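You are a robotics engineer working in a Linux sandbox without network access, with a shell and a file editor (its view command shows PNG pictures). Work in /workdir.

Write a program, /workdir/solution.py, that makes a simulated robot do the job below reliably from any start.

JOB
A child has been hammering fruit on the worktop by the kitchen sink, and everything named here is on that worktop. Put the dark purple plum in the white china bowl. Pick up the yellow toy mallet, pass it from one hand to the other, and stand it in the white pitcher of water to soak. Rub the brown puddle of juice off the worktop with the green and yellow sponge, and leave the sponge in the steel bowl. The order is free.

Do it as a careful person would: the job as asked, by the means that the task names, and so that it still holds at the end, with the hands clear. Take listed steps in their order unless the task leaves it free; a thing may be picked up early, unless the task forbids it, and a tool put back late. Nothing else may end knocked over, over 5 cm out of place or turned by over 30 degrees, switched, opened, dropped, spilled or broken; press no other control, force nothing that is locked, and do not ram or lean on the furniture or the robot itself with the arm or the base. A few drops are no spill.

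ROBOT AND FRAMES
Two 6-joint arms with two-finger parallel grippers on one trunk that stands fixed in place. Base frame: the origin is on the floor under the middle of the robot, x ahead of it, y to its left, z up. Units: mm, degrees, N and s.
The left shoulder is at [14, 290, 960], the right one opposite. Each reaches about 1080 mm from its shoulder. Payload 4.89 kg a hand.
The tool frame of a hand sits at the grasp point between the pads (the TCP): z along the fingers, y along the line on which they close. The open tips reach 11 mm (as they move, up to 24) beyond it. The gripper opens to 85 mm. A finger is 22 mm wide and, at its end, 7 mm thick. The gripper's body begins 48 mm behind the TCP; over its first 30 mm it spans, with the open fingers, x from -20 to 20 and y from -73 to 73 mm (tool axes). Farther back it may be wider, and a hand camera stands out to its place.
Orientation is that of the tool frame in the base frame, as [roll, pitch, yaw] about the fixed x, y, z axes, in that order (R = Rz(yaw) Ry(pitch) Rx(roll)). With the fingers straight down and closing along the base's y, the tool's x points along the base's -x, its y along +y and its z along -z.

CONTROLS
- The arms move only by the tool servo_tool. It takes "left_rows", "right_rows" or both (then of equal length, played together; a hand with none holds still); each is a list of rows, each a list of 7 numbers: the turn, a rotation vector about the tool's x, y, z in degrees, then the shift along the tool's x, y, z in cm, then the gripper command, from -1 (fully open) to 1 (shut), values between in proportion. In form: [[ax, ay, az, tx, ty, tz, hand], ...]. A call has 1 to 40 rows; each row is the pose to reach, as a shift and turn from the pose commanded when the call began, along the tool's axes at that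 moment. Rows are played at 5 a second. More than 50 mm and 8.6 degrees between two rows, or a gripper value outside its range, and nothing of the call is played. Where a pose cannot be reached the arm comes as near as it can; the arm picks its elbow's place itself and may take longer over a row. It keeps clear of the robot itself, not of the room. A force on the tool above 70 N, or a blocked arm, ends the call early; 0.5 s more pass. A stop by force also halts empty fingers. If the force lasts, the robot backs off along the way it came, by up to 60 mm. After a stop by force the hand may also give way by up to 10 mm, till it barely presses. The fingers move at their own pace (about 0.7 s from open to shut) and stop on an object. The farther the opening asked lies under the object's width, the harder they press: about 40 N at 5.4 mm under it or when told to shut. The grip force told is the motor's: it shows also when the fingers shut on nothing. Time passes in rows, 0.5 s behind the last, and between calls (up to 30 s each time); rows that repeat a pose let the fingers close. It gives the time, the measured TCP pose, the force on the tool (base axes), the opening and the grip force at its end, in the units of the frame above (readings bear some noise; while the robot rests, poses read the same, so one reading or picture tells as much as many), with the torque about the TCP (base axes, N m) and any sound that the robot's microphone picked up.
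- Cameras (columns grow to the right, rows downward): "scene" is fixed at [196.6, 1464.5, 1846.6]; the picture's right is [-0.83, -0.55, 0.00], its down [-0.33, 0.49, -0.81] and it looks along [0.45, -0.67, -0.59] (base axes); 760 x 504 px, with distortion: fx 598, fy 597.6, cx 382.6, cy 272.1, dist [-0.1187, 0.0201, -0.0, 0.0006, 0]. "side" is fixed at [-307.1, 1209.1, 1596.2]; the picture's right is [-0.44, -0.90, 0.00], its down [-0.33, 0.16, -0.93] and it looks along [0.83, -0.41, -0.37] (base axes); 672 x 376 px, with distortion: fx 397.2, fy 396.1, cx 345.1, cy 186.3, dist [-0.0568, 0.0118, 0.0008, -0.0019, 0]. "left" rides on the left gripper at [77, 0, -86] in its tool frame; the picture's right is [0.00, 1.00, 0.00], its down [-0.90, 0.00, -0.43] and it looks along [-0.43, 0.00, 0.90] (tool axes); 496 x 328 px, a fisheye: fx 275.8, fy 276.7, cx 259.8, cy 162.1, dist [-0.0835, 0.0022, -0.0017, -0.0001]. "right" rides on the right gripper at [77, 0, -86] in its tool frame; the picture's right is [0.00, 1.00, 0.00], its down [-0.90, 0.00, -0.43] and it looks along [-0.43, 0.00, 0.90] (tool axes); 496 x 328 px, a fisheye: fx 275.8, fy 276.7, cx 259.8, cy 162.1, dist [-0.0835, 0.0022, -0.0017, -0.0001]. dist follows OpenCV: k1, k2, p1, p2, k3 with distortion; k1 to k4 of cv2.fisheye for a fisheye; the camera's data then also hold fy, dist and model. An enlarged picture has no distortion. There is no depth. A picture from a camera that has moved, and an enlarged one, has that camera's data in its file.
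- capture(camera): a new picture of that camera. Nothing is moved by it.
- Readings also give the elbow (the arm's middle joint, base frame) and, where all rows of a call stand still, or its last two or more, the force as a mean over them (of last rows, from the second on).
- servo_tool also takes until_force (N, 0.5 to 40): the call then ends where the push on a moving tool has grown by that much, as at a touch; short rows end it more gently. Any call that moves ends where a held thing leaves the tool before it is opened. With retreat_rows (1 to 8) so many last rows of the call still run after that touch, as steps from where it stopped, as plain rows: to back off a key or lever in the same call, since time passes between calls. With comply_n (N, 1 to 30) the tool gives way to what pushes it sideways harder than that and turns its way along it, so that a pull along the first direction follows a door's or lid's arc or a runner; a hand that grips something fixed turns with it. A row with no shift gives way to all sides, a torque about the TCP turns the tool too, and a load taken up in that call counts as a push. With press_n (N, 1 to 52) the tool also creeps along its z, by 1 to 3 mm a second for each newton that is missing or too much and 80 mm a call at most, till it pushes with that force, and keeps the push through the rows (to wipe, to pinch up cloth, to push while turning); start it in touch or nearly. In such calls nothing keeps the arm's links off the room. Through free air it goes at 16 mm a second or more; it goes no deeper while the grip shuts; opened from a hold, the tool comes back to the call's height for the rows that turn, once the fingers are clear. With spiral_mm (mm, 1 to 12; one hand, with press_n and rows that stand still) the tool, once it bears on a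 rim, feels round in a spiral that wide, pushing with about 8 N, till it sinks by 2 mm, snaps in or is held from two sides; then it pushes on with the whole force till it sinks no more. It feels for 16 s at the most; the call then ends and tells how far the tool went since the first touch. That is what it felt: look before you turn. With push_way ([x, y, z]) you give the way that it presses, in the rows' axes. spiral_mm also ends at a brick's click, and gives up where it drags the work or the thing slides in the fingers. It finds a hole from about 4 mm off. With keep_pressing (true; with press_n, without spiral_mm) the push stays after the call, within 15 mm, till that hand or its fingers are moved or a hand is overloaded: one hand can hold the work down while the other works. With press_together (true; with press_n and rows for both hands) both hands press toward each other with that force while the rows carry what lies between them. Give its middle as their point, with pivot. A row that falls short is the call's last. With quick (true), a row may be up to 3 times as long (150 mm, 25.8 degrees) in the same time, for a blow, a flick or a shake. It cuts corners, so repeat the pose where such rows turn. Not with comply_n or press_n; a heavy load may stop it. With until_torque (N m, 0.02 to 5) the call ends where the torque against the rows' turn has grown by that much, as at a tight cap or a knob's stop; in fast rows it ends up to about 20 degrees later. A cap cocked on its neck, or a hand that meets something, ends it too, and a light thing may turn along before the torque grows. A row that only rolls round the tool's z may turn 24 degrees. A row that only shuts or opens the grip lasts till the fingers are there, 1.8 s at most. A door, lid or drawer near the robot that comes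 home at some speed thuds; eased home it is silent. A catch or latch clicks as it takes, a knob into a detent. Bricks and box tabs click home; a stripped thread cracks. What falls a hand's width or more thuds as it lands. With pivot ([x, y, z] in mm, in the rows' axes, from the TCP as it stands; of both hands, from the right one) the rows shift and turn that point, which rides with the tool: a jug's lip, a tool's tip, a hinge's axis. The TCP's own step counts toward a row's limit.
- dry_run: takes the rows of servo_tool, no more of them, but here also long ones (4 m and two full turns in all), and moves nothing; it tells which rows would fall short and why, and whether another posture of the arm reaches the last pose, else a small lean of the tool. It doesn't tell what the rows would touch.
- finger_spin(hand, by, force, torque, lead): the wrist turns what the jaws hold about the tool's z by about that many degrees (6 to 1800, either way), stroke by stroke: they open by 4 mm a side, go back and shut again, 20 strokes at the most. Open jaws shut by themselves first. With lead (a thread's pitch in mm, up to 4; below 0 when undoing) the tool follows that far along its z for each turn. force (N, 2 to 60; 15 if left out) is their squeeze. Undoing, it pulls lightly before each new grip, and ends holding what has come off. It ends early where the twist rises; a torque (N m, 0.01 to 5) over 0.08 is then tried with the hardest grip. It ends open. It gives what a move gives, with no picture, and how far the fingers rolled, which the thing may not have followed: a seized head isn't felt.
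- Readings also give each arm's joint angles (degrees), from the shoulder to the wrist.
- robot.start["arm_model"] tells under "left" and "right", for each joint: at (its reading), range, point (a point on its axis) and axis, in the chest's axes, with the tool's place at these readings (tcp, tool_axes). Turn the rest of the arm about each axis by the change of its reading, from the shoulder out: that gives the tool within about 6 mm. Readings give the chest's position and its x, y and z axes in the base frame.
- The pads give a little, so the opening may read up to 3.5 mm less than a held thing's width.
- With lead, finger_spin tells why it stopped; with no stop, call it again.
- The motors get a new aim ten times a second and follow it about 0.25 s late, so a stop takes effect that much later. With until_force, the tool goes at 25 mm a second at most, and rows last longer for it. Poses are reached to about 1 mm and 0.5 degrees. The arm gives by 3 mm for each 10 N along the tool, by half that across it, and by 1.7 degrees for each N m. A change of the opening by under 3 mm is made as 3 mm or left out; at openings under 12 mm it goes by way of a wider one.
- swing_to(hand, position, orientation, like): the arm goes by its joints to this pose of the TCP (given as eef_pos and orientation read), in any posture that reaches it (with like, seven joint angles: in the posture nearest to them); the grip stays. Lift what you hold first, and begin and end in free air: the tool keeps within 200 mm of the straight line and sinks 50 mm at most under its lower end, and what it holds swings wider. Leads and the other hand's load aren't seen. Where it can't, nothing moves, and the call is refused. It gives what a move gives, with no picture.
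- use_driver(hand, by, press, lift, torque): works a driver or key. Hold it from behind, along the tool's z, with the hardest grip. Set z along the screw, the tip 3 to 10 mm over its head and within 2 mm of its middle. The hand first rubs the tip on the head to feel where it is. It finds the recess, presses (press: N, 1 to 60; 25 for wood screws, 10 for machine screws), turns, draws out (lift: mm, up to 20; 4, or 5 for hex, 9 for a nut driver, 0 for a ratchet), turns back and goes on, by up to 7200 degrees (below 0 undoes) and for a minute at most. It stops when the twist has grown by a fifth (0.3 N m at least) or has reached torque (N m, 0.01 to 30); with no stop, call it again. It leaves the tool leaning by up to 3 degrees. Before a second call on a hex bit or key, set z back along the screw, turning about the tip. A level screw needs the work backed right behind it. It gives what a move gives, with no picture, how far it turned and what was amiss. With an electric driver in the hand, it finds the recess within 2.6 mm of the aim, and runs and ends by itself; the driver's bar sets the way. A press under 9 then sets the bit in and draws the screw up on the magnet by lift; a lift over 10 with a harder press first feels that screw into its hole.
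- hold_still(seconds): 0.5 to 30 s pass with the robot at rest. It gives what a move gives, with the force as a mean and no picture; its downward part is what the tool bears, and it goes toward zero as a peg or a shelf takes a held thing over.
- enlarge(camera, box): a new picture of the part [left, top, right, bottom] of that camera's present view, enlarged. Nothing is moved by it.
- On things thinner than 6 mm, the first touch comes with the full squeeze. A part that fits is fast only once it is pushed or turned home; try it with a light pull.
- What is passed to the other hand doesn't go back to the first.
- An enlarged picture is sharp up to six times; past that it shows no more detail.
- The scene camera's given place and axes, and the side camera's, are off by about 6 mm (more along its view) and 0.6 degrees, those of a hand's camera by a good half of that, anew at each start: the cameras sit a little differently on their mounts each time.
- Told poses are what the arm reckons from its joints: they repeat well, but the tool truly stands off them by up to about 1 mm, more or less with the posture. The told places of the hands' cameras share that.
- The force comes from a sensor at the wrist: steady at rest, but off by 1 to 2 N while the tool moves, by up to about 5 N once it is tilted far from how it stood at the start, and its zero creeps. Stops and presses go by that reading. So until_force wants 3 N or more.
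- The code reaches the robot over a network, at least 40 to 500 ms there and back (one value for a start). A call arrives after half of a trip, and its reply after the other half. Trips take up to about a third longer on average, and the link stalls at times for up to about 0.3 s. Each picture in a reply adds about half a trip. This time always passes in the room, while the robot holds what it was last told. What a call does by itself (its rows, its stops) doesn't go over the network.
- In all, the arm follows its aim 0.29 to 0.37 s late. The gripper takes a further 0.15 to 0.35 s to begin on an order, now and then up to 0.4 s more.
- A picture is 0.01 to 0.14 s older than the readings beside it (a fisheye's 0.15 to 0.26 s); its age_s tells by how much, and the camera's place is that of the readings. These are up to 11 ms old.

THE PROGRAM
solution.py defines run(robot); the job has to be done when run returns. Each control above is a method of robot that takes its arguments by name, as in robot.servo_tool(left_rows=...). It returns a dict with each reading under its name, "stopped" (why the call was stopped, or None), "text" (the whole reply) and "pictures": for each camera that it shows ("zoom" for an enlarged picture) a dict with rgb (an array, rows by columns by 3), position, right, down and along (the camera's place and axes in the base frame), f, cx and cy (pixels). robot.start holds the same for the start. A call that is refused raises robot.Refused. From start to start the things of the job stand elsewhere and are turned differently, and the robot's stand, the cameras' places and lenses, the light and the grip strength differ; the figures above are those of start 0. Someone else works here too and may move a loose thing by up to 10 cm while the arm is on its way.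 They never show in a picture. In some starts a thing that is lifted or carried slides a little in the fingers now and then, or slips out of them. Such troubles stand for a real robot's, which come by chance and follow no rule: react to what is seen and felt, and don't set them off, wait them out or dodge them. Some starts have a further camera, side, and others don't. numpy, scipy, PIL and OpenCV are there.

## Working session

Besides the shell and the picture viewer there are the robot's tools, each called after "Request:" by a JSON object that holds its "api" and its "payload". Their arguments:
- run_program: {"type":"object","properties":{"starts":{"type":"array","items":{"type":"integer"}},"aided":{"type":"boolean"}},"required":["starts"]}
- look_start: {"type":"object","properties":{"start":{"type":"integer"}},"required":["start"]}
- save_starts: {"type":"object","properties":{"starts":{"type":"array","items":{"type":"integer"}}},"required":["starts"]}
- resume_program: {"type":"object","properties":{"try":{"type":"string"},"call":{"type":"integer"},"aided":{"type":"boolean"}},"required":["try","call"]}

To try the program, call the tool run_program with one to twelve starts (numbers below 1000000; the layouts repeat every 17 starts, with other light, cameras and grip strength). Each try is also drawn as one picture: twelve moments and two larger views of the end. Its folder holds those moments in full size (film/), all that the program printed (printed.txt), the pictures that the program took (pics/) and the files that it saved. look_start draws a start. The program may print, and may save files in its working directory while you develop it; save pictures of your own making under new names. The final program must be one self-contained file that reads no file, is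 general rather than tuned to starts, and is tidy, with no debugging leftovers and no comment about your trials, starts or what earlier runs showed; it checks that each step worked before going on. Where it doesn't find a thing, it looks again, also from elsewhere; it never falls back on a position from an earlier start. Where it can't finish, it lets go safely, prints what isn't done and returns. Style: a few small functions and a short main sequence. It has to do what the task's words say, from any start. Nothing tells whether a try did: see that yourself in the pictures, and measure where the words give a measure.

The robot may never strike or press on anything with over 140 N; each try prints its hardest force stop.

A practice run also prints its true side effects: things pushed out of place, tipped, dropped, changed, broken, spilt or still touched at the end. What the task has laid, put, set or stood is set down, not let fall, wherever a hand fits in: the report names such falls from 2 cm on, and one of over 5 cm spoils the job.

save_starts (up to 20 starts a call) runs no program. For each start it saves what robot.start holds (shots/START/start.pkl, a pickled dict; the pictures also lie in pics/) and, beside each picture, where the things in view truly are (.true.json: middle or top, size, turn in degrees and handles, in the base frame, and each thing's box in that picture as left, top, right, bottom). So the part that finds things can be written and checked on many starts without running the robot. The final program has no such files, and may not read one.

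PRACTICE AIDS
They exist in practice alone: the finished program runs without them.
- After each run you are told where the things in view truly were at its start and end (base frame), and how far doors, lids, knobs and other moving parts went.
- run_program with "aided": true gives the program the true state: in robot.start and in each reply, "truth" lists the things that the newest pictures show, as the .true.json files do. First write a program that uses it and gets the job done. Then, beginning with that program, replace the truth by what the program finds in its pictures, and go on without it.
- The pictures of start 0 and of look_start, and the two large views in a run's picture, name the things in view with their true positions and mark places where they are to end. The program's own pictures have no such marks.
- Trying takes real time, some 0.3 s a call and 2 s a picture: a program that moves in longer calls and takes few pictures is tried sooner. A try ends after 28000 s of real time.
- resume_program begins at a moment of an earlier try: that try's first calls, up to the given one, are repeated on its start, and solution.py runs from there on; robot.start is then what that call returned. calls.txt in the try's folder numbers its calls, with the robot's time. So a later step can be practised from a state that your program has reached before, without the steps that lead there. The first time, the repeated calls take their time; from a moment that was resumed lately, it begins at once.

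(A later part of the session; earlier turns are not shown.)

```bash
cd /workdir && cat p_head.py p_see.py
```

```text
"""Plum into the china bowl; juice wiped up and sponge into the steel bowl; mallet handed over and stood in the pitcher.

Lengths are mm and angles degrees, in the base frame. A hand's attitude is a "turn", (yaw, pitch, roll): at zero the
fingers point down and the camera is on the robot's side; pitch leans the fingers away from the camera's side.
"""
from collections import namedtuple
from contextlib import suppress

import cv2
import numpy as np
from scipy.spatial.transform import Rotation

Vessel = namedtuple('Vessel', 'name rim radius')
CHINA = Vessel('china bowl', 906, 61)
STEEL = Vessel('steel bowl', 891, 78)
PITCHER = Vessel('pitcher', 990, 60)
VESSELS = PITCHER, CHINA, STEEL

TOP = 820                                  # height of the worktop
TRAVEL = 1050                              # here a hand clears the pitcher and its arm clears the cooker hood
CAMERA = np.array([77, 0, -86])            # place of a hand's camera in its tool frame
UP = np.array([0, 0, 1.])
DOWN = Rotation.from_euler('y', 180, degrees=True)
CELL = 2                                   # pictures are redrawn on planes in squares of this size
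GX, GY = np.meshgrid(np.arange(300, 1120, CELL), np.arange(-640, 700, CELL), indexing='ij')


class Trouble(Exception):
    """A step did not go as it should."""


def unit(angle):
    return np.array([np.cos(np.radians(angle)), np.sin(np.radians(angle)), 0])


def heading(vector):
    return np.degrees(np.arctan2(vector[1], vector[0]))


def wrap(angle, about=0, period=360):
    return (angle - about + period / 2) % period - period / 2 + about


def at(point, z):
    return np.array([point[0], point[1], z], float)


def apart(a, b):
    """Distance as seen from above."""
    return np.hypot(*(np.asarray(a)[..., :2] - np.asarray(b)[..., :2]).T).T


def attitude(turn):
    yaw, pitch, roll = np.radians(turn)
    return Rotation.from_rotvec(yaw * UP) * Rotation.from_rotvec([roll, -pitch, 0]) * DOWN


# Seeing

def level(z):
    return np.dstack([GX, GY, np.full(GX.shape, float(z))])


def sample(pic, points, image=None):
    """The fisheye picture (or an image made from it) at a grid of points, and which of them are in view."""
    x, y, z = (np.dot(points - pic['position'], pic[axis]) for axis in ('right', 'down', 'along'))
    angle = np.arctan2(np.hypot(x, y), z)
    scale = angle * np.polyval([*pic['dist'][::-1], 1], angle ** 2) / (np.hypot(x, y) + 1e-9)
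    u, v = np.float32(pic['cx'] + pic['f'] * x * scale), np.float32(pic['cy'] + pic['fy'] * y * scale)
    rows, columns = pic['rgb'].shape[:2]
    seen = (angle < 1) & (u > 1) & (u < columns - 2) & (v > 1) & (v < rows - 2)
    return cv2.remap(np.float32(pic['rgb'] if image is None else image), u, v, cv2.INTER_LINEAR), seen


def colours(pic, points):
    """Hue, saturation and value at the points, with the worktop taken as white."""
    rgb, seen = sample(pic, level(TOP)[75:350:3, 70:600:3])
    if not seen.any():
        raise Trouble('the worktop is out of view')
    light = rgb[seen].min(axis=1)
    white = np.median(rgb[seen][light >= np.percentile(light, 65)], axis=0)
    rgb, seen = sample(pic, points)
    return cv2.split(cv2.cvtColor(rgb / white * seen[..., None], cv2.COLOR_RGB2HSV))


def blobs(mask, points, least):
    """The points of each patch of at least that area, largest first."""
    count, labels, stats, _ = cv2.connectedComponentsWithStats(cv2.medianBlur(np.uint8(mask), 3))
    found = [points[labels == i] for i in range(1, count) if stats[i, cv2.CC_STAT_AREA] * CELL ** 2 >= least]
    return sorted(found, key=len, reverse=True)


def box(blob):
    """Middle, length, width and heading of a level patch."""
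    middle, size, angle = cv2.minAreaRect(np.float32(blob[:, :2]))
    return at(middle, blob[0, 2]), max(size), min(size), angle + 90 * (size[1] > size[0])


def is_plum(h, s, v):
    return ((h > 260) | (h < 15)) & (s > .15) & (s < .7) & (v > .08) & (v < .8)


def is_scourer(h, s, v):
    return (h > 85) & (h < 168) & (s > .27) & (v > .15) & (v < .8)


def is_sponge(h, s, v):
    return is_scourer(h, s, v) | ((h > 39) & (h <= 85) & (s > .4) & (v > .25))


def is_shaft(h, s, v):
    return (h > 50) & (h < 85) & (s > .5) & (v > .2)


def see_plum(pic):
    points = level(TOP + 20)
    for blob in blobs(is_plum(*colours(pic, points)), points, 480):
        middle, length, width, _ = box(blob)
        if width > 24 and length < 62 and 410 < middle[0] < 980:
            return middle, 0


def see_sponge(pic):
    """The middle and heading of its green face, or of all of it if that face is not up."""
    points = level(TOP + 32)
    hsv = colours(pic, points)
    for colour, narrowest in ((is_scourer, 45), (is_sponge, 28)):
        for blob in blobs(colour(*hsv), points, 55 * narrowest):
            middle, length, width, angle = box(blob)
            filled = len(blob) * CELL ** 2 / (length * width)
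            if 74 < length < 115 and narrowest < width < 80 and filled > .78 and 440 < middle[0] < 1020:
                return middle, angle


def see_mallet(pic, points=level(TOP + 14)):
    """The middle of the head, which is redder than the shaft, and the shaft's direction towards it."""
    h, s, v = colours(pic, points)
    for hues in blobs(is_shaft(h, s, v), h, 1200):
        tint = np.where((s > .5) & (v > .2), h - np.median(hues), 180)
        for shaft in blobs(abs(tint - 2) < 9, points, 1200)[:1]:
            middle = shaft.mean(axis=0)
            axis = np.linalg.svd(shaft - middle, full_matrices=False)[2][0]
            half = np.ptp(shaft @ axis) / 2
            for head in blobs(abs(tint + 16.5) < 9.5, points, 500):
                offset = head.mean(axis=0) - middle
                along = offset @ axis
                if 30 < half < abs(along) + 10 < 360 - half and np.linalg.norm(offset - along * axis) < 22:
                    return middle + along * axis, axis * np.sign(along)


def rim_fit(pic, vessel, rims):
    """For each spot: how well a rim centred there fits the edges that no taller vessel's mouth explains."""
    points, eye = level(vessel.rim), pic['position']
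    rgb, seen = sample(pic, points)
    for other in (other for other in rims if other.rim > vessel.rim):
        behind = eye + (points - eye) * (other.rim - eye[2]) / (vessel.rim - eye[2])
        seen &= apart(behind, rims[other]) > other.radius + 6
    grey = cv2.GaussianBlur(np.log(rgb.mean(axis=2) + 20), (0, 0), .7)
    slope = (cv2.Sobel(grey, -1, 0, 1) + 1j * cv2.Sobel(grey, -1, 1, 0)) / 8
    edges = slope ** 2 / (abs(slope) ** 2 + .02 ** 2) * cv2.erode(np.uint8(seen), np.ones((5, 5)))
    span = CELL * np.arange(-45, 46)
    spoke = span[:, None] + 1j * span
    ring = np.exp(-(abs(spoke) - vessel.radius) ** 2 / 8)
    ring = ring / ring.sum() * np.exp(2j * np.angle(spoke))
    return sum(cv2.filter2D(np.float32(part(edges)), -1, np.float32(part(ring))) for part in (np.real, np.imag))


def see_rim(pics, vessel, rims, near=None):
    """The middle of the vessel's rim. The pictures may disagree by a little, and one of them may not show it."""
    points = level(vessel.rim)
    fits = [cv2.dilate(rim_fit(pic, vessel, rims).clip(0), np.ones((5, 5))) for pic in pics]
    zone = (GX > 470) & (GX < 1060) & (abs(GY) < 420) if near is None else apart(points, near) < 130
    fit = cv2.GaussianBlur(np.sqrt(np.mean(np.square(fits), axis=0)), (0, 0), 1.5) * zone
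    best = np.unravel_index(fit.argmax(), fit.shape)
    if fit[best] > .28:
        return points[best]


def see_handle(pic, pitcher):
    """The direction in which the pitcher's handle, a thin bright loop, stands out if it is on the right side."""
    ways = np.array([unit(angle) for angle in range(-190, 0, 2)])
    loop = [(85, -26), (100, -35), *((102, -depth) for depth in range(45, 110, 10)), (95, -117)]
    points = np.stack([pitcher + out * ways + height * UP for out, height in loop], axis=1)
    ridges = cv2.morphologyEx(np.log(np.float32(pic['rgb']).min(axis=2) + 20), cv2.MORPH_TOPHAT, np.ones((9, 9)))
    fit = np.sqrt(sample(pic, points, ridges)[0]).sum(axis=1)
    return ways[np.convolve(fit, [1, 2, 3, 2, 1], 'same').argmax()]


def see_edge(pics):
    """The x of the worktop's front edge: the last long straight line before the bare top."""
    points = level(TOP)[40:135, 220:420]
    slope = np.mean([np.median(abs(np.gradient(np.log(sample(pic, points)[0] + 20), axis=0)).max(axis=2), axis=1)
                     for pic in pics], axis=0)
    return points[np.flatnonzero(slope > .4 * slope.max())[-1], 0, 0]


def see_juice(pic, zone, least):
    """The brown patches within a zone of the worktop, largest first; small ones count by their contrast."""
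    points = level(TOP)
    h, s, v = colours(pic, points)
    red, _, blue = cv2.split(cv2.cvtColor(cv2.merge([h, s, v]), cv2.COLOR_HSV2RGB))
    brown = cv2.GaussianBlur(np.log((red + .02) / (blue + .02)), (0, 0), .8)
    around = (cv2.medianBlur(np.uint8(np.clip(brown * 300 + 60, 0, 255)), 31) - 60.) / 300
    yellow = cv2.dilate(np.uint8((s > .5) & (h > 36)), np.ones((13, 13))) > 0
    return blobs(((brown > .22) | (brown - around > .06)) & (v > .5) & zone & ~yellow, points, least)


def area_in(pic, colour, middle, radius):
    """How much of a colour shows within a level circle."""
    points = level(middle[2])
    return np.sum(colour(*colours(pic, points)) & (apart(points, middle) < radius)) * CELL ** 2
```

```bash
cd /workdir && cat p_hand.py p_job.py devwrap.py
```

```text
# Moving

class Hand:
    def __init__(self, robot, side):
        self.robot, self.side = robot, side
        self.sign = 1 if side == 'left' else -1
        self.base = np.array([60, 420 * self.sign, 960])
        self.opening = 85
        self.rest = None                   # while it holds something: a pose at which that can be set down
        self.clear = TRAVEL                # the height at which it and its load pass over the pitcher
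        self.read(robot.start)

    def read(self, reply):
        self.pos = np.array(reply[self.side + '_eef_pos'])
        self.rot = Rotation.from_euler('xyz', reply[self.side + '_orientation'], degrees=True)
        self.squeeze = reply[self.side + '_gripper_force']
        fingers, joints = self.rot.apply(UP), reply[self.side + '_joint angles']
        lean = np.cross(fingers, UP)
        lean *= np.arccos(np.clip(-fingers[2], -1, 1)) / max(np.linalg.norm(lean), 1e-9)
        yaw = heading((Rotation.from_rotvec(-lean) * self.rot * DOWN).apply([1, 0, 0]))
        self.turn = np.array([wrap(yaw, self.sign * (joints[6] - joints[0])),
                              np.degrees(lean @ unit(yaw - 90)), np.degrees(lean @ unit(yaw))])

    def look(self):
        return self.robot.capture(camera=self.side)['pictures'][self.side]

    def point(self, tip):
        return self.pos + self.rot.apply(tip)

    def play(self, poses, **options):
        """Pass through the poses; tells whether a touch, if one was asked for, ended the move."""
        for first in range(0, len(poses), 40):
            back = self.rot.inv()
            rows = [[*(back * attitude(turn)).as_rotvec(degrees=True), *back.apply(pos - self.pos) / 10,
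                     1 - self.opening / 42.5] for pos, turn in poses[first:first + 40]]
            reply = self.robot.servo_tool(**{self.side + '_rows': rows}, **options)
            self.read(reply)
            if self.rest and self.squeeze < .7:
                self.rest, self.clear = None, TRAVEL
                raise Trouble(f'the {self.side} hand lost what it held')
            if reply['stopped']:
                if 'until_force' in options and 'force' in reply['stopped']:
                    return True
                raise Trouble(reply['stopped'])
        return False

    def go(self, pos, turn=None, tip=(0, 0, 0), step=46, **options):
        """Bring a point of the tool frame smoothly to pos and come to rest; tells whether it touched on the way."""
        turn = self.turn if turn is None else np.array(turn, float)
        goal = pos - attitude(turn).apply(tip)
        way, swing = np.linalg.norm(goal - self.pos), np.linalg.norm(turn - self.turn)
        if way < 3 and swing < 1.5:
            return False
        rows = int(1.6 * max(way / step, swing / 7.5)) + 1
        shares = [*(1 - np.cos(np.linspace(0, np.pi, rows + 1)[1:])) / 2, 1, 1]
        touched = self.play([(self.pos + (goal - self.pos) * share, self.turn + (turn - self.turn) * share)
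                             for share in shares], **options)
        if not touched and np.linalg.norm(goal - self.pos) > 8:
            raise Trouble(f'the {self.side} hand cannot reach {goal.round()}')
        return touched

    def reach(self, pos, turn, **options):
        """Like go, with the fingers leaning outwards as far as the arm needs to get there."""
        lean = np.radians(np.arange(46))
        wrist_out = np.sqrt(apart(pos, self.base) ** 2 - 134 ** 2) - 100 * np.cos(lean) - 242 * np.sin(lean)
        wrist_up = pos[2] - self.base[2] + 242 * np.cos(lean) - 100 * np.sin(lean)
        needed = np.argmin(np.maximum(np.hypot(wrist_out, wrist_up), 803))
        outwards = unit(heading(pos - self.base) - turn[0])[:2]
        extra = max(0, needed - outwards @ turn[1:]) if needed else 0
        return self.go(pos, (turn[0], *(turn[1:] + extra * outwards)), **options)

    def rise(self, z=TRAVEL):
        self.reach(at(self.pos, max(z, self.pos[2])), self.turn)

    def travel(self, pos, turn):
        """Go straight up or down to the travelling height, and there to above pos."""
        self.reach(at(self.pos, TRAVEL), self.turn)
        self.reach(at(pos, TRAVEL), turn)

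    def fingers(self, opening):
        self.opening, self.rest, self.clear = opening, None, TRAVEL
        self.play([(self.pos, self.turn)] * 3)

    def take(self, openings, rest):
        """Close, one opening after the other, till the fingers feel the thing, which may be set down at rest."""
        wide = self.opening
        for opening in openings:
            self.fingers(opening)
            if self.squeeze > 2:
                self.rest = rest
                return
        self.fingers(wide)
        raise Trouble(f'the {self.side} hand closed on nothing')

    def set_down(self, pos, turn):
        """Carry the load to pos, lower it till it touches, let go and rise; gives the pose of the release."""
        self.rise(self.clear)
        self.reach(at(pos, TRAVEL), turn)
        self.reach(pos + 25 * UP, turn)
        self.reach(pos - 10 * UP, turn, until_force=3)
        self.fingers(85)
        release = self.pos, self.turn
        self.rise()
        return release

    def park(self, x, y, z, yaw, pitch):
        """Set down any load and go to a lookout (given for the left hand), rising only in front of the hood."""
        if self.rest:
            self.set_down(*self.rest)
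        if self.turn[1] > 60 and self.pos[0] > 520:
            self.go(self.pos - 90 * unit(self.turn[0]))
        self.rise()
        self.opening = 85
        lookout, turn = np.array([x, y * self.sign, z]), (yaw * self.sign, pitch, 0)
        if self.pos[0] > 560:
            self.go(at(lookout, TRAVEL), turn)
        self.go(lookout, turn)


# The job

LOOKOUTS = [(480, 260, 1310, -18, 5), (500, 140, 1260, 0, 14), (480, 440, 1310, -10, 5)]
HAND_SHAPE = [((0, 50, -35), 22), ((0, -50, -35), 22), ((0, 0, -100), 45), (CAMERA, 22)]


class Kitchen:
    """The two hands, what their cameras have seen, and how far the job has come."""

    def __init__(self, robot):
        self.left, self.right = Hand(robot, 'left'), Hand(robot, 'right')
        self.troubles, self.why = (Trouble, robot.Refused), None
        self.rims, self.puddle = {}, []
        self.handle = self.edge = None
        self.wiped = self.clean = self.passed = False

    def attempt(self, action):
        """Gives the action's result. Where it runs into trouble, the hands let go and draw back, an empty one first."""
        try:
            return action(self)
        except self.troubles as trouble:
            self.why = trouble
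        for hand in sorted((self.left, self.right), key=lambda hand: bool(hand.rest)):
            with suppress(*self.troubles):
                hand.park(*LOOKOUTS[0])

    def look_from(self, lookout):
        """A picture from each hand. The first lookout sees the vessels best; the others only fill its gaps."""
        for hand in (self.left, self.right):
            hand.park(*lookout)
        pics = [self.left.look(), self.right.look()]
        for vessel in VESSELS:
            rim = see_rim(pics, vessel, self.rims) if lookout is LOOKOUTS[0] or vessel not in self.rims else None
            if rim is not None:
                self.rims[vessel] = rim
                if vessel is PITCHER:
                    self.handle = see_handle(pics[1], rim)
        self.edge = self.edge or see_edge(pics)
        zone = (GX > self.edge) & (GX < self.edge + 450) & (abs(GY) < 350)
        self.puddle = max([self.puddle, *see_juice(pics[0], zone, 5000)], key=len)
        return pics

    def find(self, see, name):
        """Look from one lookout after the other till this thing, the vessels and the puddle are found."""
        for lookout in LOOKOUTS:
            left, right = self.look_from(lookout)
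            seen = see(right) or see(left)
            missing = [vessel.name for vessel in VESSELS if vessel not in self.rims]
            missing += ['puddle'] * (len(self.puddle) == 0) + [name] * (seen is None)
            if not missing:
                return seen
        raise Trouble('not found: ' + ', '.join(missing))

    def refind(self, vessel, pic):
        """Update where a vessel stands; tells how far off it was."""
        before = self.rims[vessel]
        rim = see_rim([pic], vessel, self.rims, near=before)
        if rim is None:
            raise Trouble(f'the {vessel.name} is not where it was')
        self.rims[vessel] = rim
        return apart(before, rim)

    def room(self, grasp):
        """How far the open hand stays from the vessels at this grasp, counted up to a finger's width."""
        circles = [(rim, vessel.radius) for vessel, rim in self.rims.items()]
        circles += [(self.rims[PITCHER] + out * self.handle, 8) for out in (75, 100)]
        return min(18, *(apart(grasp[:3] + attitude(grasp[3:]).apply(part), middle) - size - radius
                         for part, size in HAND_SHAPE for middle, radius in circles))


def approach(kitchen, hand, see, grasps, seen):
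    """Come down on a thing, looking again from above and from close by; gives the grasp (x, y, z, turn) and the thing."""
    for _ in range(4):
        grasp = np.array(max(grasps(*seen), key=kitchen.room))
        hand.travel(grasp + np.r_[.35 * (seen[0] - grasp[:3]), 0, 0, 0], grasp[3:])
        for z in (TRAVEL, TOP + 75):
            hand.reach(at(grasp[:3] + .35 * (seen[0] - grasp[:3]), z), grasp[3:])
            seen = see(hand.look())
            if not seen:
                raise Trouble('a thing is not where it was')
            before, grasp = grasp, min(np.array(grasps(*seen)), key=lambda other: np.linalg.norm(other - grasp))
            if np.linalg.norm(grasp - before) > 22:
                break
        else:
            return grasp, seen[0]
    raise Trouble('a thing does not stay in one place')


def pick(kitchen, hand, see, grasps, seen, wide, openings):
    """Grip a thing; tells how far its middle lies ahead of the fingers."""
    hand.opening = wide
    grasp, middle = approach(kitchen, hand, see, grasps, seen)
    pos, turn = grasp[:3], grasp[3:]
    hand.reach(at(pos, TOP + 68), turn)
    if hand.reach(pos, turn, until_force=4) and hand.pos[2] > pos[2] + 4:
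        raise Trouble('the fingers met something on the way down')
    hand.take(openings, rest=(hand.pos, hand.turn))
    return (middle - pos) @ unit(turn[0])


def hover(kitchen, vessel):
    """Bring the left hand over the middle of a bowl; gives its turn and its picture there."""
    hand = kitchen.left
    for _ in range(4):
        turn = (heading(kitchen.rims[vessel] - hand.base), 0, 0)
        hand.travel(kitchen.rims[vessel], turn)
        pic = hand.look()
        if kitchen.refind(vessel, pic) < 20:
            return turn, pic
    raise Trouble(f'the {vessel.name} does not stay in one place')


def put_in(kitchen, vessel, lowest, opening):
    """Lower the left hand's load into a bowl, till it touches or the fingers go no deeper; gives the pose of release."""
    hand = kitchen.left
    for _ in range(3):
        turn, _ = hover(kitchen, vessel)
        hand.reach(kitchen.rims[vessel] + 45 * UP, turn)
        rim = see_rim([hand.look()], vessel, kitchen.rims, near=hand.pos)
        if rim is None or apart(rim, hand.pos) < 15:
            break
    if hand.reach(at(hand.pos, lowest), turn, until_force=3):
        if hand.pos[2] > vessel.rim - 6:
            raise Trouble(f'the way into the {vessel.name} was blocked')
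        hand.go(hand.pos + 4 * UP)
    hand.fingers(opening)
    release = hand.pos, hand.turn
    hand.rise()
    return release


def put_plum(kitchen):
    def grasps(middle, _):
        return [(*at(middle, TOP + 30), yaw, 0, 0) for yaw in (0, 30, -30, 60, -60, 90, -90)]

    pick(kitchen, kitchen.left, see_plum, grasps, kitchen.find(see_plum, 'plum'), wide=70, openings=(37, 34))
    put_in(kitchen, CHINA, lowest=TOP + 58, opening=45)


def plum_is_in(kitchen):
    _, pic = hover(kitchen, CHINA)
    return area_in(pic, is_plum, at(kitchen.rims[CHINA], TOP + 28), 36) > 280


def mallet_rest(kitchen, hand):
    """Where a hand may lay the mallet down: along the front edge, head to the left; the right one short of the puddle."""
    if hand is kitchen.left:
        return np.array([kitchen.edge + 70, -80, TOP + 32]), (-90, -18, 0)
    return np.array([kitchen.edge + 80, kitchen.puddle[:, 1].min() - 220, TOP + 28]), (-90, 0, 0)


def pick_mallet(kitchen, hand, seen, distance, pitch):
    """Grip the shaft at that distance from the head, with the hand's camera on the side of the head."""
    def grasps(head, way):
        pos = at(head - distance * way, TOP + 27)
        ahead = heading(pos - hand.base) + 11 * hand.sign
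        return [(*pos, np.clip(wrap(heading(-way), ahead), ahead - 168, ahead + 168), pitch, 0)]

    pick(kitchen, hand, see_mallet, grasps, seen, wide=60, openings=(14,))
    hand.rest = mallet_rest(kitchen, hand)


def puddle_is_free(kitchen):
    head, way = kitchen.find(see_mallet, 'mallet')
    mallet = head - np.outer(range(0, 330, 20), way)
    low, high = kitchen.puddle.min(axis=0) - 70, kitchen.puddle.max(axis=0) + 70
    return not ((mallet > low) & (mallet < high)).all(axis=1).any()


def free_puddle(kitchen):
    """Lift the mallet aside if it lies where the sponge is to pass."""
    if not puddle_is_free(kitchen):
        pick_mallet(kitchen, kitchen.right, kitchen.find(see_mallet, 'mallet'), distance=100, pitch=0)
        kitchen.right.set_down(*kitchen.right.rest)


def pick_sponge(kitchen, hand, seen):
    def grasps(middle, angle):
        ahead = heading(middle - hand.base) + 11 * hand.sign
        yaws = [yaw for yaw in wrap(angle, ahead, 180) + np.array([0, 180, -180]) if abs(yaw - ahead) < 140]
        return [(*at(middle + shift * unit(yaw), TOP + 30), yaw, pitch, 0)
                for shift, pitch in ((0, 0), (-30, 25), (28, 0)) for yaw in yaws]

    return pick(kitchen, hand, see_sponge, grasps, seen, wide=78, openings=(46, 22))


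def shed_sponge(hand, pos, turn):
    """The soft sponge may cling to an open finger; it is then brushed off where it was set down."""
    for _ in range(3):
        if area_in(hand.look(), is_sponge, hand.point((0, 0, 25)), 25) < 1200:
            return
        hand.reach(pos + 25 * UP, turn)
        for shift in (0, -25, 15):
            hand.reach(pos + shift * unit(turn[0]) + 2 * UP, turn, step=15)
        hand.rise()
    raise Trouble('the sponge clings to a finger')


def strokes(kitchen, juice, margins):
    """A path to and fro over the juice, once for each margin that the sponge is to pass beyond it."""
    middle, path = (juice.min(axis=0) + juice.max(axis=0)) / 2, []
    for margin in margins:
        x, y, _ = np.maximum(np.ptp(juice, axis=0) / 2 + margin - [45, 30, 0], [0, 20, 0])
        lanes = np.linspace(x, -x, 1 + int(np.ceil(x / 22)))
        for lane in lanes if not path or path[-1][0] > middle[0] else lanes[::-1]:
            for end in (-y, y) if not path or path[-1][1] < middle[1] else (y, -y):
                corner = at([max(middle[0] + lane, kitchen.edge + 15), middle[1] + end], TOP + 30)
                path += [*np.linspace(path[-1], corner, int(apart(path[-1], corner) / 15) + 2)[1:]] if path else [corner]
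    for vessel, rim in kitchen.rims.items():
        path = [spot + max(0, vessel.radius + 55 - apart(spot, rim)) * unit(heading(spot - rim)) for spot in path]
    return path


def scrub(hand, path):
    turn = (0, *hand.rest[1][1:])
    hand.rise(TOP + 60 if apart(hand.pos, path[0]) < 130 else TRAVEL)
    hand.go(at(path[0], hand.pos[2]), turn)
    hand.go(path[0] + 25 * UP)
    hand.go(path[0] - 10 * UP, until_force=3)
    for first in range(0, len(path), 40):
        hand.play([(at(spot, hand.pos[2]), turn) for spot in path[first:first + 40]], press_n=6)
    hand.rise()


def wipe(kitchen):
    """Scrub the puddle, then whatever the right camera still sees of it."""
    juice, margins = kitchen.puddle, (8, 24)
    low, high = juice.min(axis=0) - 45, juice.max(axis=0) + 45
    zone = (GX > max(low[0], kitchen.edge + 6)) & (GX < high[0]) & (GY > low[1]) & (GY < high[1])
    for vessel, rim in kitchen.rims.items():
        zone &= apart(level(TOP), rim) > vessel.radius + 10
    for _ in range(4):
        scrub(kitchen.left, strokes(kitchen, juice, margins))
        kitchen.left.go(np.array([juice[:, 0].mean(), high[1] + 40, TRAVEL]))
        spots = see_juice(kitchen.right.look(), zone, 16)
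        kitchen.clean = not spots
        if kitchen.clean:
            break
        juice, margins = np.vstack(spots), (20, 20)
    kitchen.wiped = True


def use_sponge(kitchen):
    """Only the right hand reaches the sponge and only the left the steel bowl, so it changes hands on the puddle."""
    left, right = kitchen.left, kitchen.right
    seen = kitchen.find(see_sponge, 'sponge')
    if apart(seen[0], left.base) > max(800, apart(seen[0], right.base)):
        ahead = pick_sponge(kitchen, right, seen)
        seen = at(kitchen.puddle.mean(axis=0), TOP + 32), 0
        shed_sponge(right, *right.set_down(seen[0] - ahead * unit(0), (0, *right.turn[1:])))
        right.park(*LOOKOUTS[0])
    pick_sponge(kitchen, left, seen)
    if not kitchen.wiped:
        wipe(kitchen)
    shed_sponge(left, *put_in(kitchen, STEEL, lowest=TOP + 38, opening=85))


def sponge_is_in(kitchen):
    _, pic = hover(kitchen, STEEL)
    return area_in(pic, is_sponge, at(kitchen.rims[STEEL], TOP + 52), 50) > 1500


def hang(hand, pic):
    """From the other hand's picture: the held mallet's head in the tool frame, and the pitch that puts it upright."""
    x, z = np.meshgrid(np.arange(-250, 360, CELL), np.arange(-80, 300, CELL))
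    seen = see_mallet(pic, hand.pos + np.dstack([x, 0 * x, z]) @ hand.rot.as_matrix().T)
    if not seen:
        raise Trouble(f'the mallet is not seen in the {hand.side} hand')
    back = hand.rot.inv()
    return back.apply(seen[0] - hand.pos), 90 - heading(back.apply(seen[1])[::2])


def present_mallet(left, right):
    """Hold the mallet upright, head down, before the left hand; gives its head and a place to grip it higher up."""
    right.travel((590, -150), (30, 0, 0))
    right.go(np.array([590, -100, 1120]), (30, 90, 0))
    left.go(at(right.pos - 240 * unit(-45), 1300), (-45, 50, 0))
    head, pitch = hang(right, left.look())
    if abs(pitch - 90) > 5:
        right.go(right.pos, (30, pitch, 0))
        head, pitch = hang(right, left.look())
    distance = max(250, np.linalg.norm(head) + 115)
    if distance > 295 or abs(pitch - right.turn[1]) > 8:
        raise Trouble('the mallet has slid too far in the fingers')
    return right.point(head), right.point(head - distance * unit(90 - pitch)[[0, 2, 1]])


def hand_over(kitchen):
    """Pass the mallet from the right hand to the left; gives its head in the left tool frame."""
    left, right = kitchen.left, kitchen.right
    head, grasp = present_mallet(left, right)
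    left.go(grasp, (-45, 72, 0), tip=(0, 0, 70))
    if left.go(grasp, tip=(0, 0, 4), until_force=5):
        raise Trouble('the left hand met the mallet too early')
    left.take((14,), rest=mallet_rest(kitchen, left))
    right.fingers(70)
    kitchen.passed = True
    right.go(right.pos - 130 * unit(30))
    return left.rot.inv().apply(head - left.pos)


def watch_pitcher(kitchen, short=0):
    """A picture from the right hand across the line from the left shoulder, at the pitcher or so far short of it."""
    rim = kitchen.rims[PITCHER]
    yaw = heading(rim - kitchen.left.base)
    kitchen.right.opening = 85
    kitchen.right.go(rim - short * unit(yaw) - 300 * unit(yaw + 90) + 180 * UP, (yaw + 90, 46, 0), tip=CAMERA)
    pic = kitchen.right.look()
    kitchen.refind(PITCHER, pic)
    return pic


def lower_mallet(kitchen, head):
    """Line the head up over the pitcher and lower it to the bottom; gives the head in the left tool frame."""
    left, pitch, short = kitchen.left, 72, 125
    for _ in range(6):
        yaw = heading(kitchen.rims[PITCHER] - left.base)
        left.go(kitchen.rims[PITCHER] + 45 * UP - short * unit(yaw), (yaw, pitch, 0), tip=head)
        head, pitch = hang(left, watch_pitcher(kitchen, short))
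        rim, short = kitchen.rims[PITCHER], 0
        if apart(left.point(head), rim) < 10:
            left.go(rim + 35 * UP, (yaw, pitch, 0), tip=head)
            left.go(at(rim, TOP + 55), tip=head, until_force=5)
            if left.point(head)[2] < TOP + 90 and kitchen.refind(PITCHER, kitchen.right.look()) < 25:
                return head
            left.go(at(left.point(head), PITCHER.rim + 45), tip=head)
    raise Trouble('the mallet did not go into the pitcher')


def soak_mallet(kitchen):
    """The mallet floats and comes to lean on the rim, so it is leant that way and eased out of the fingers."""
    left = kitchen.left
    seen = kitchen.find(see_mallet, 'mallet')
    if kitchen.passed and apart(seen[0] - 195 * seen[1], left.base) < 880:
        pick_mallet(kitchen, left, seen, distance=195, pitch=-18)
        left.rise(TRAVEL + 60)
        left.go(np.array([560, 60, 1200]), (-35, 30, 0))
        head = 195 * unit(18)[[0, 2, 1]]
    else:
        pick_mallet(kitchen, kitchen.right, seen, distance=100, pitch=0)
        head = hand_over(kitchen)
    left.clear = PITCHER.rim + 45 + np.linalg.norm(head)
    head = lower_mallet(kitchen, head)
    outwards = unit(left.turn[0])
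    left.go(left.point(head) + 3 * outwards, left.turn + [0, 12, 0], tip=head, step=15)
    left.fingers(34)
    left.go(left.pos - 80 * outwards, step=14)
    left.opening = 70
    left.go(left.pos - 100 * outwards)


def mallet_is_in(kitchen):
    return kitchen.passed and area_in(watch_pitcher(kitchen), is_shaft, kitchen.rims[PITCHER], PITCHER.radius) > 500


def carry_out(kitchen, words, step, check):
    """Repeat a step till its result is seen."""
    kitchen.why = 'the result was not seen'
    for _ in range(8):
        kitchen.attempt(step)
        if kitchen.attempt(check):
            return
    print(f'Not done: {words} ({kitchen.why})')


def run(robot):
    kitchen = Kitchen(robot)
    carry_out(kitchen, 'plum in the china bowl', put_plum, plum_is_in)
    carry_out(kitchen, 'mallet clear of the puddle', free_puddle, puddle_is_free)
    carry_out(kitchen, 'sponge in the steel bowl', use_sponge, sponge_is_in)
    if not kitchen.clean:
        print('Not done: juice rubbed off the worktop')
    carry_out(kitchen, 'mallet handed over and stood in the pitcher', soak_mallet, mallet_is_in)
    if not kitchen.attempt(lambda kitchen: kitchen.look_from(LOOKOUTS[0])):
        print(f'Not done: hands drawn clear ({kitchen.why})')


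# ---- dev only
import pickle as _pk, functools as _ft, traceback as _tb
np.set_printoptions(precision=1, suppress=True, linewidth=220)
def _log(*a): print(*a, file=open('log.txt', 'a'))
_pics = []
class _Proxy:
    def __init__(s, r): s.r, s.start, s.Refused, s.n = r, r.start, r.Refused, 0
    def capture(s, **k):
        r = s.r.capture(**k); s.n += 1; _pics.append(r['pictures'][k['camera']]); _pk.dump(_pics, open('pics.pkl', 'wb'))
        _log(f'  #{s.n} pic {len(_pics)-1}', k['camera'], {t['name'][-6:]: t['centre'] for t in r.get('truth', []) if t['name'] in ('plum', 'sponge', 'toy mallet', 'sugar bowl', 'steel bowl', 'white pitcher')} or ''); return r
    def servo_tool(s, **k):
        r = s.r.servo_tool(**k); s.n += 1; d = 'left' if 'left_rows' in k else 'right'
        _log(f"#{s.n} {r['time']:.1f} {d[0].upper()} n{len(k[d+'_rows'])}", *[f'{a}={b}' for a, b in k.items() if 'rows' not in a], np.round(r[d+'_eef_pos']).astype(int), 'o', np.round(r[d+'_orientation']).astype(int), 'F', np.array(r[d+'_ft_force']), 'gap', r[d+'_finger_gap'], 'gf', r[d+'_gripper_force'], r['stopped'] or '', r.get('sound') or r.get('sounds') or ''); return r
def _wrap(name, show=lambda r: r):
    f = globals()[name]
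    @_ft.wraps(f)
    def g(*a, **k):
        r = f(*a, **k); _log('    ', name, *[x.name for x in a if isinstance(x, Vessel)], show(r)); return r
    globals()[name] = g
for _n in ('see_plum', 'see_sponge', 'see_mallet', 'see_rim', 'see_edge', 'area_in', 'hang'): _wrap(_n)
_wrap('see_handle', lambda r: round(heading(r)))
_wrap('see_juice', lambda r: [(len(b) * 4, b.min(0)[:2], b.max(0)[:2]) for b in r])
class Trouble(Exception):
    def __init__(s, m): super().__init__(m); _log('!!! TROUBLE', m); print('trouble:', m[:150])
_run = run
def run(robot):
    try: _run(_Proxy(robot))
    except Exception: _log(_tb.format_exc()); raise
```

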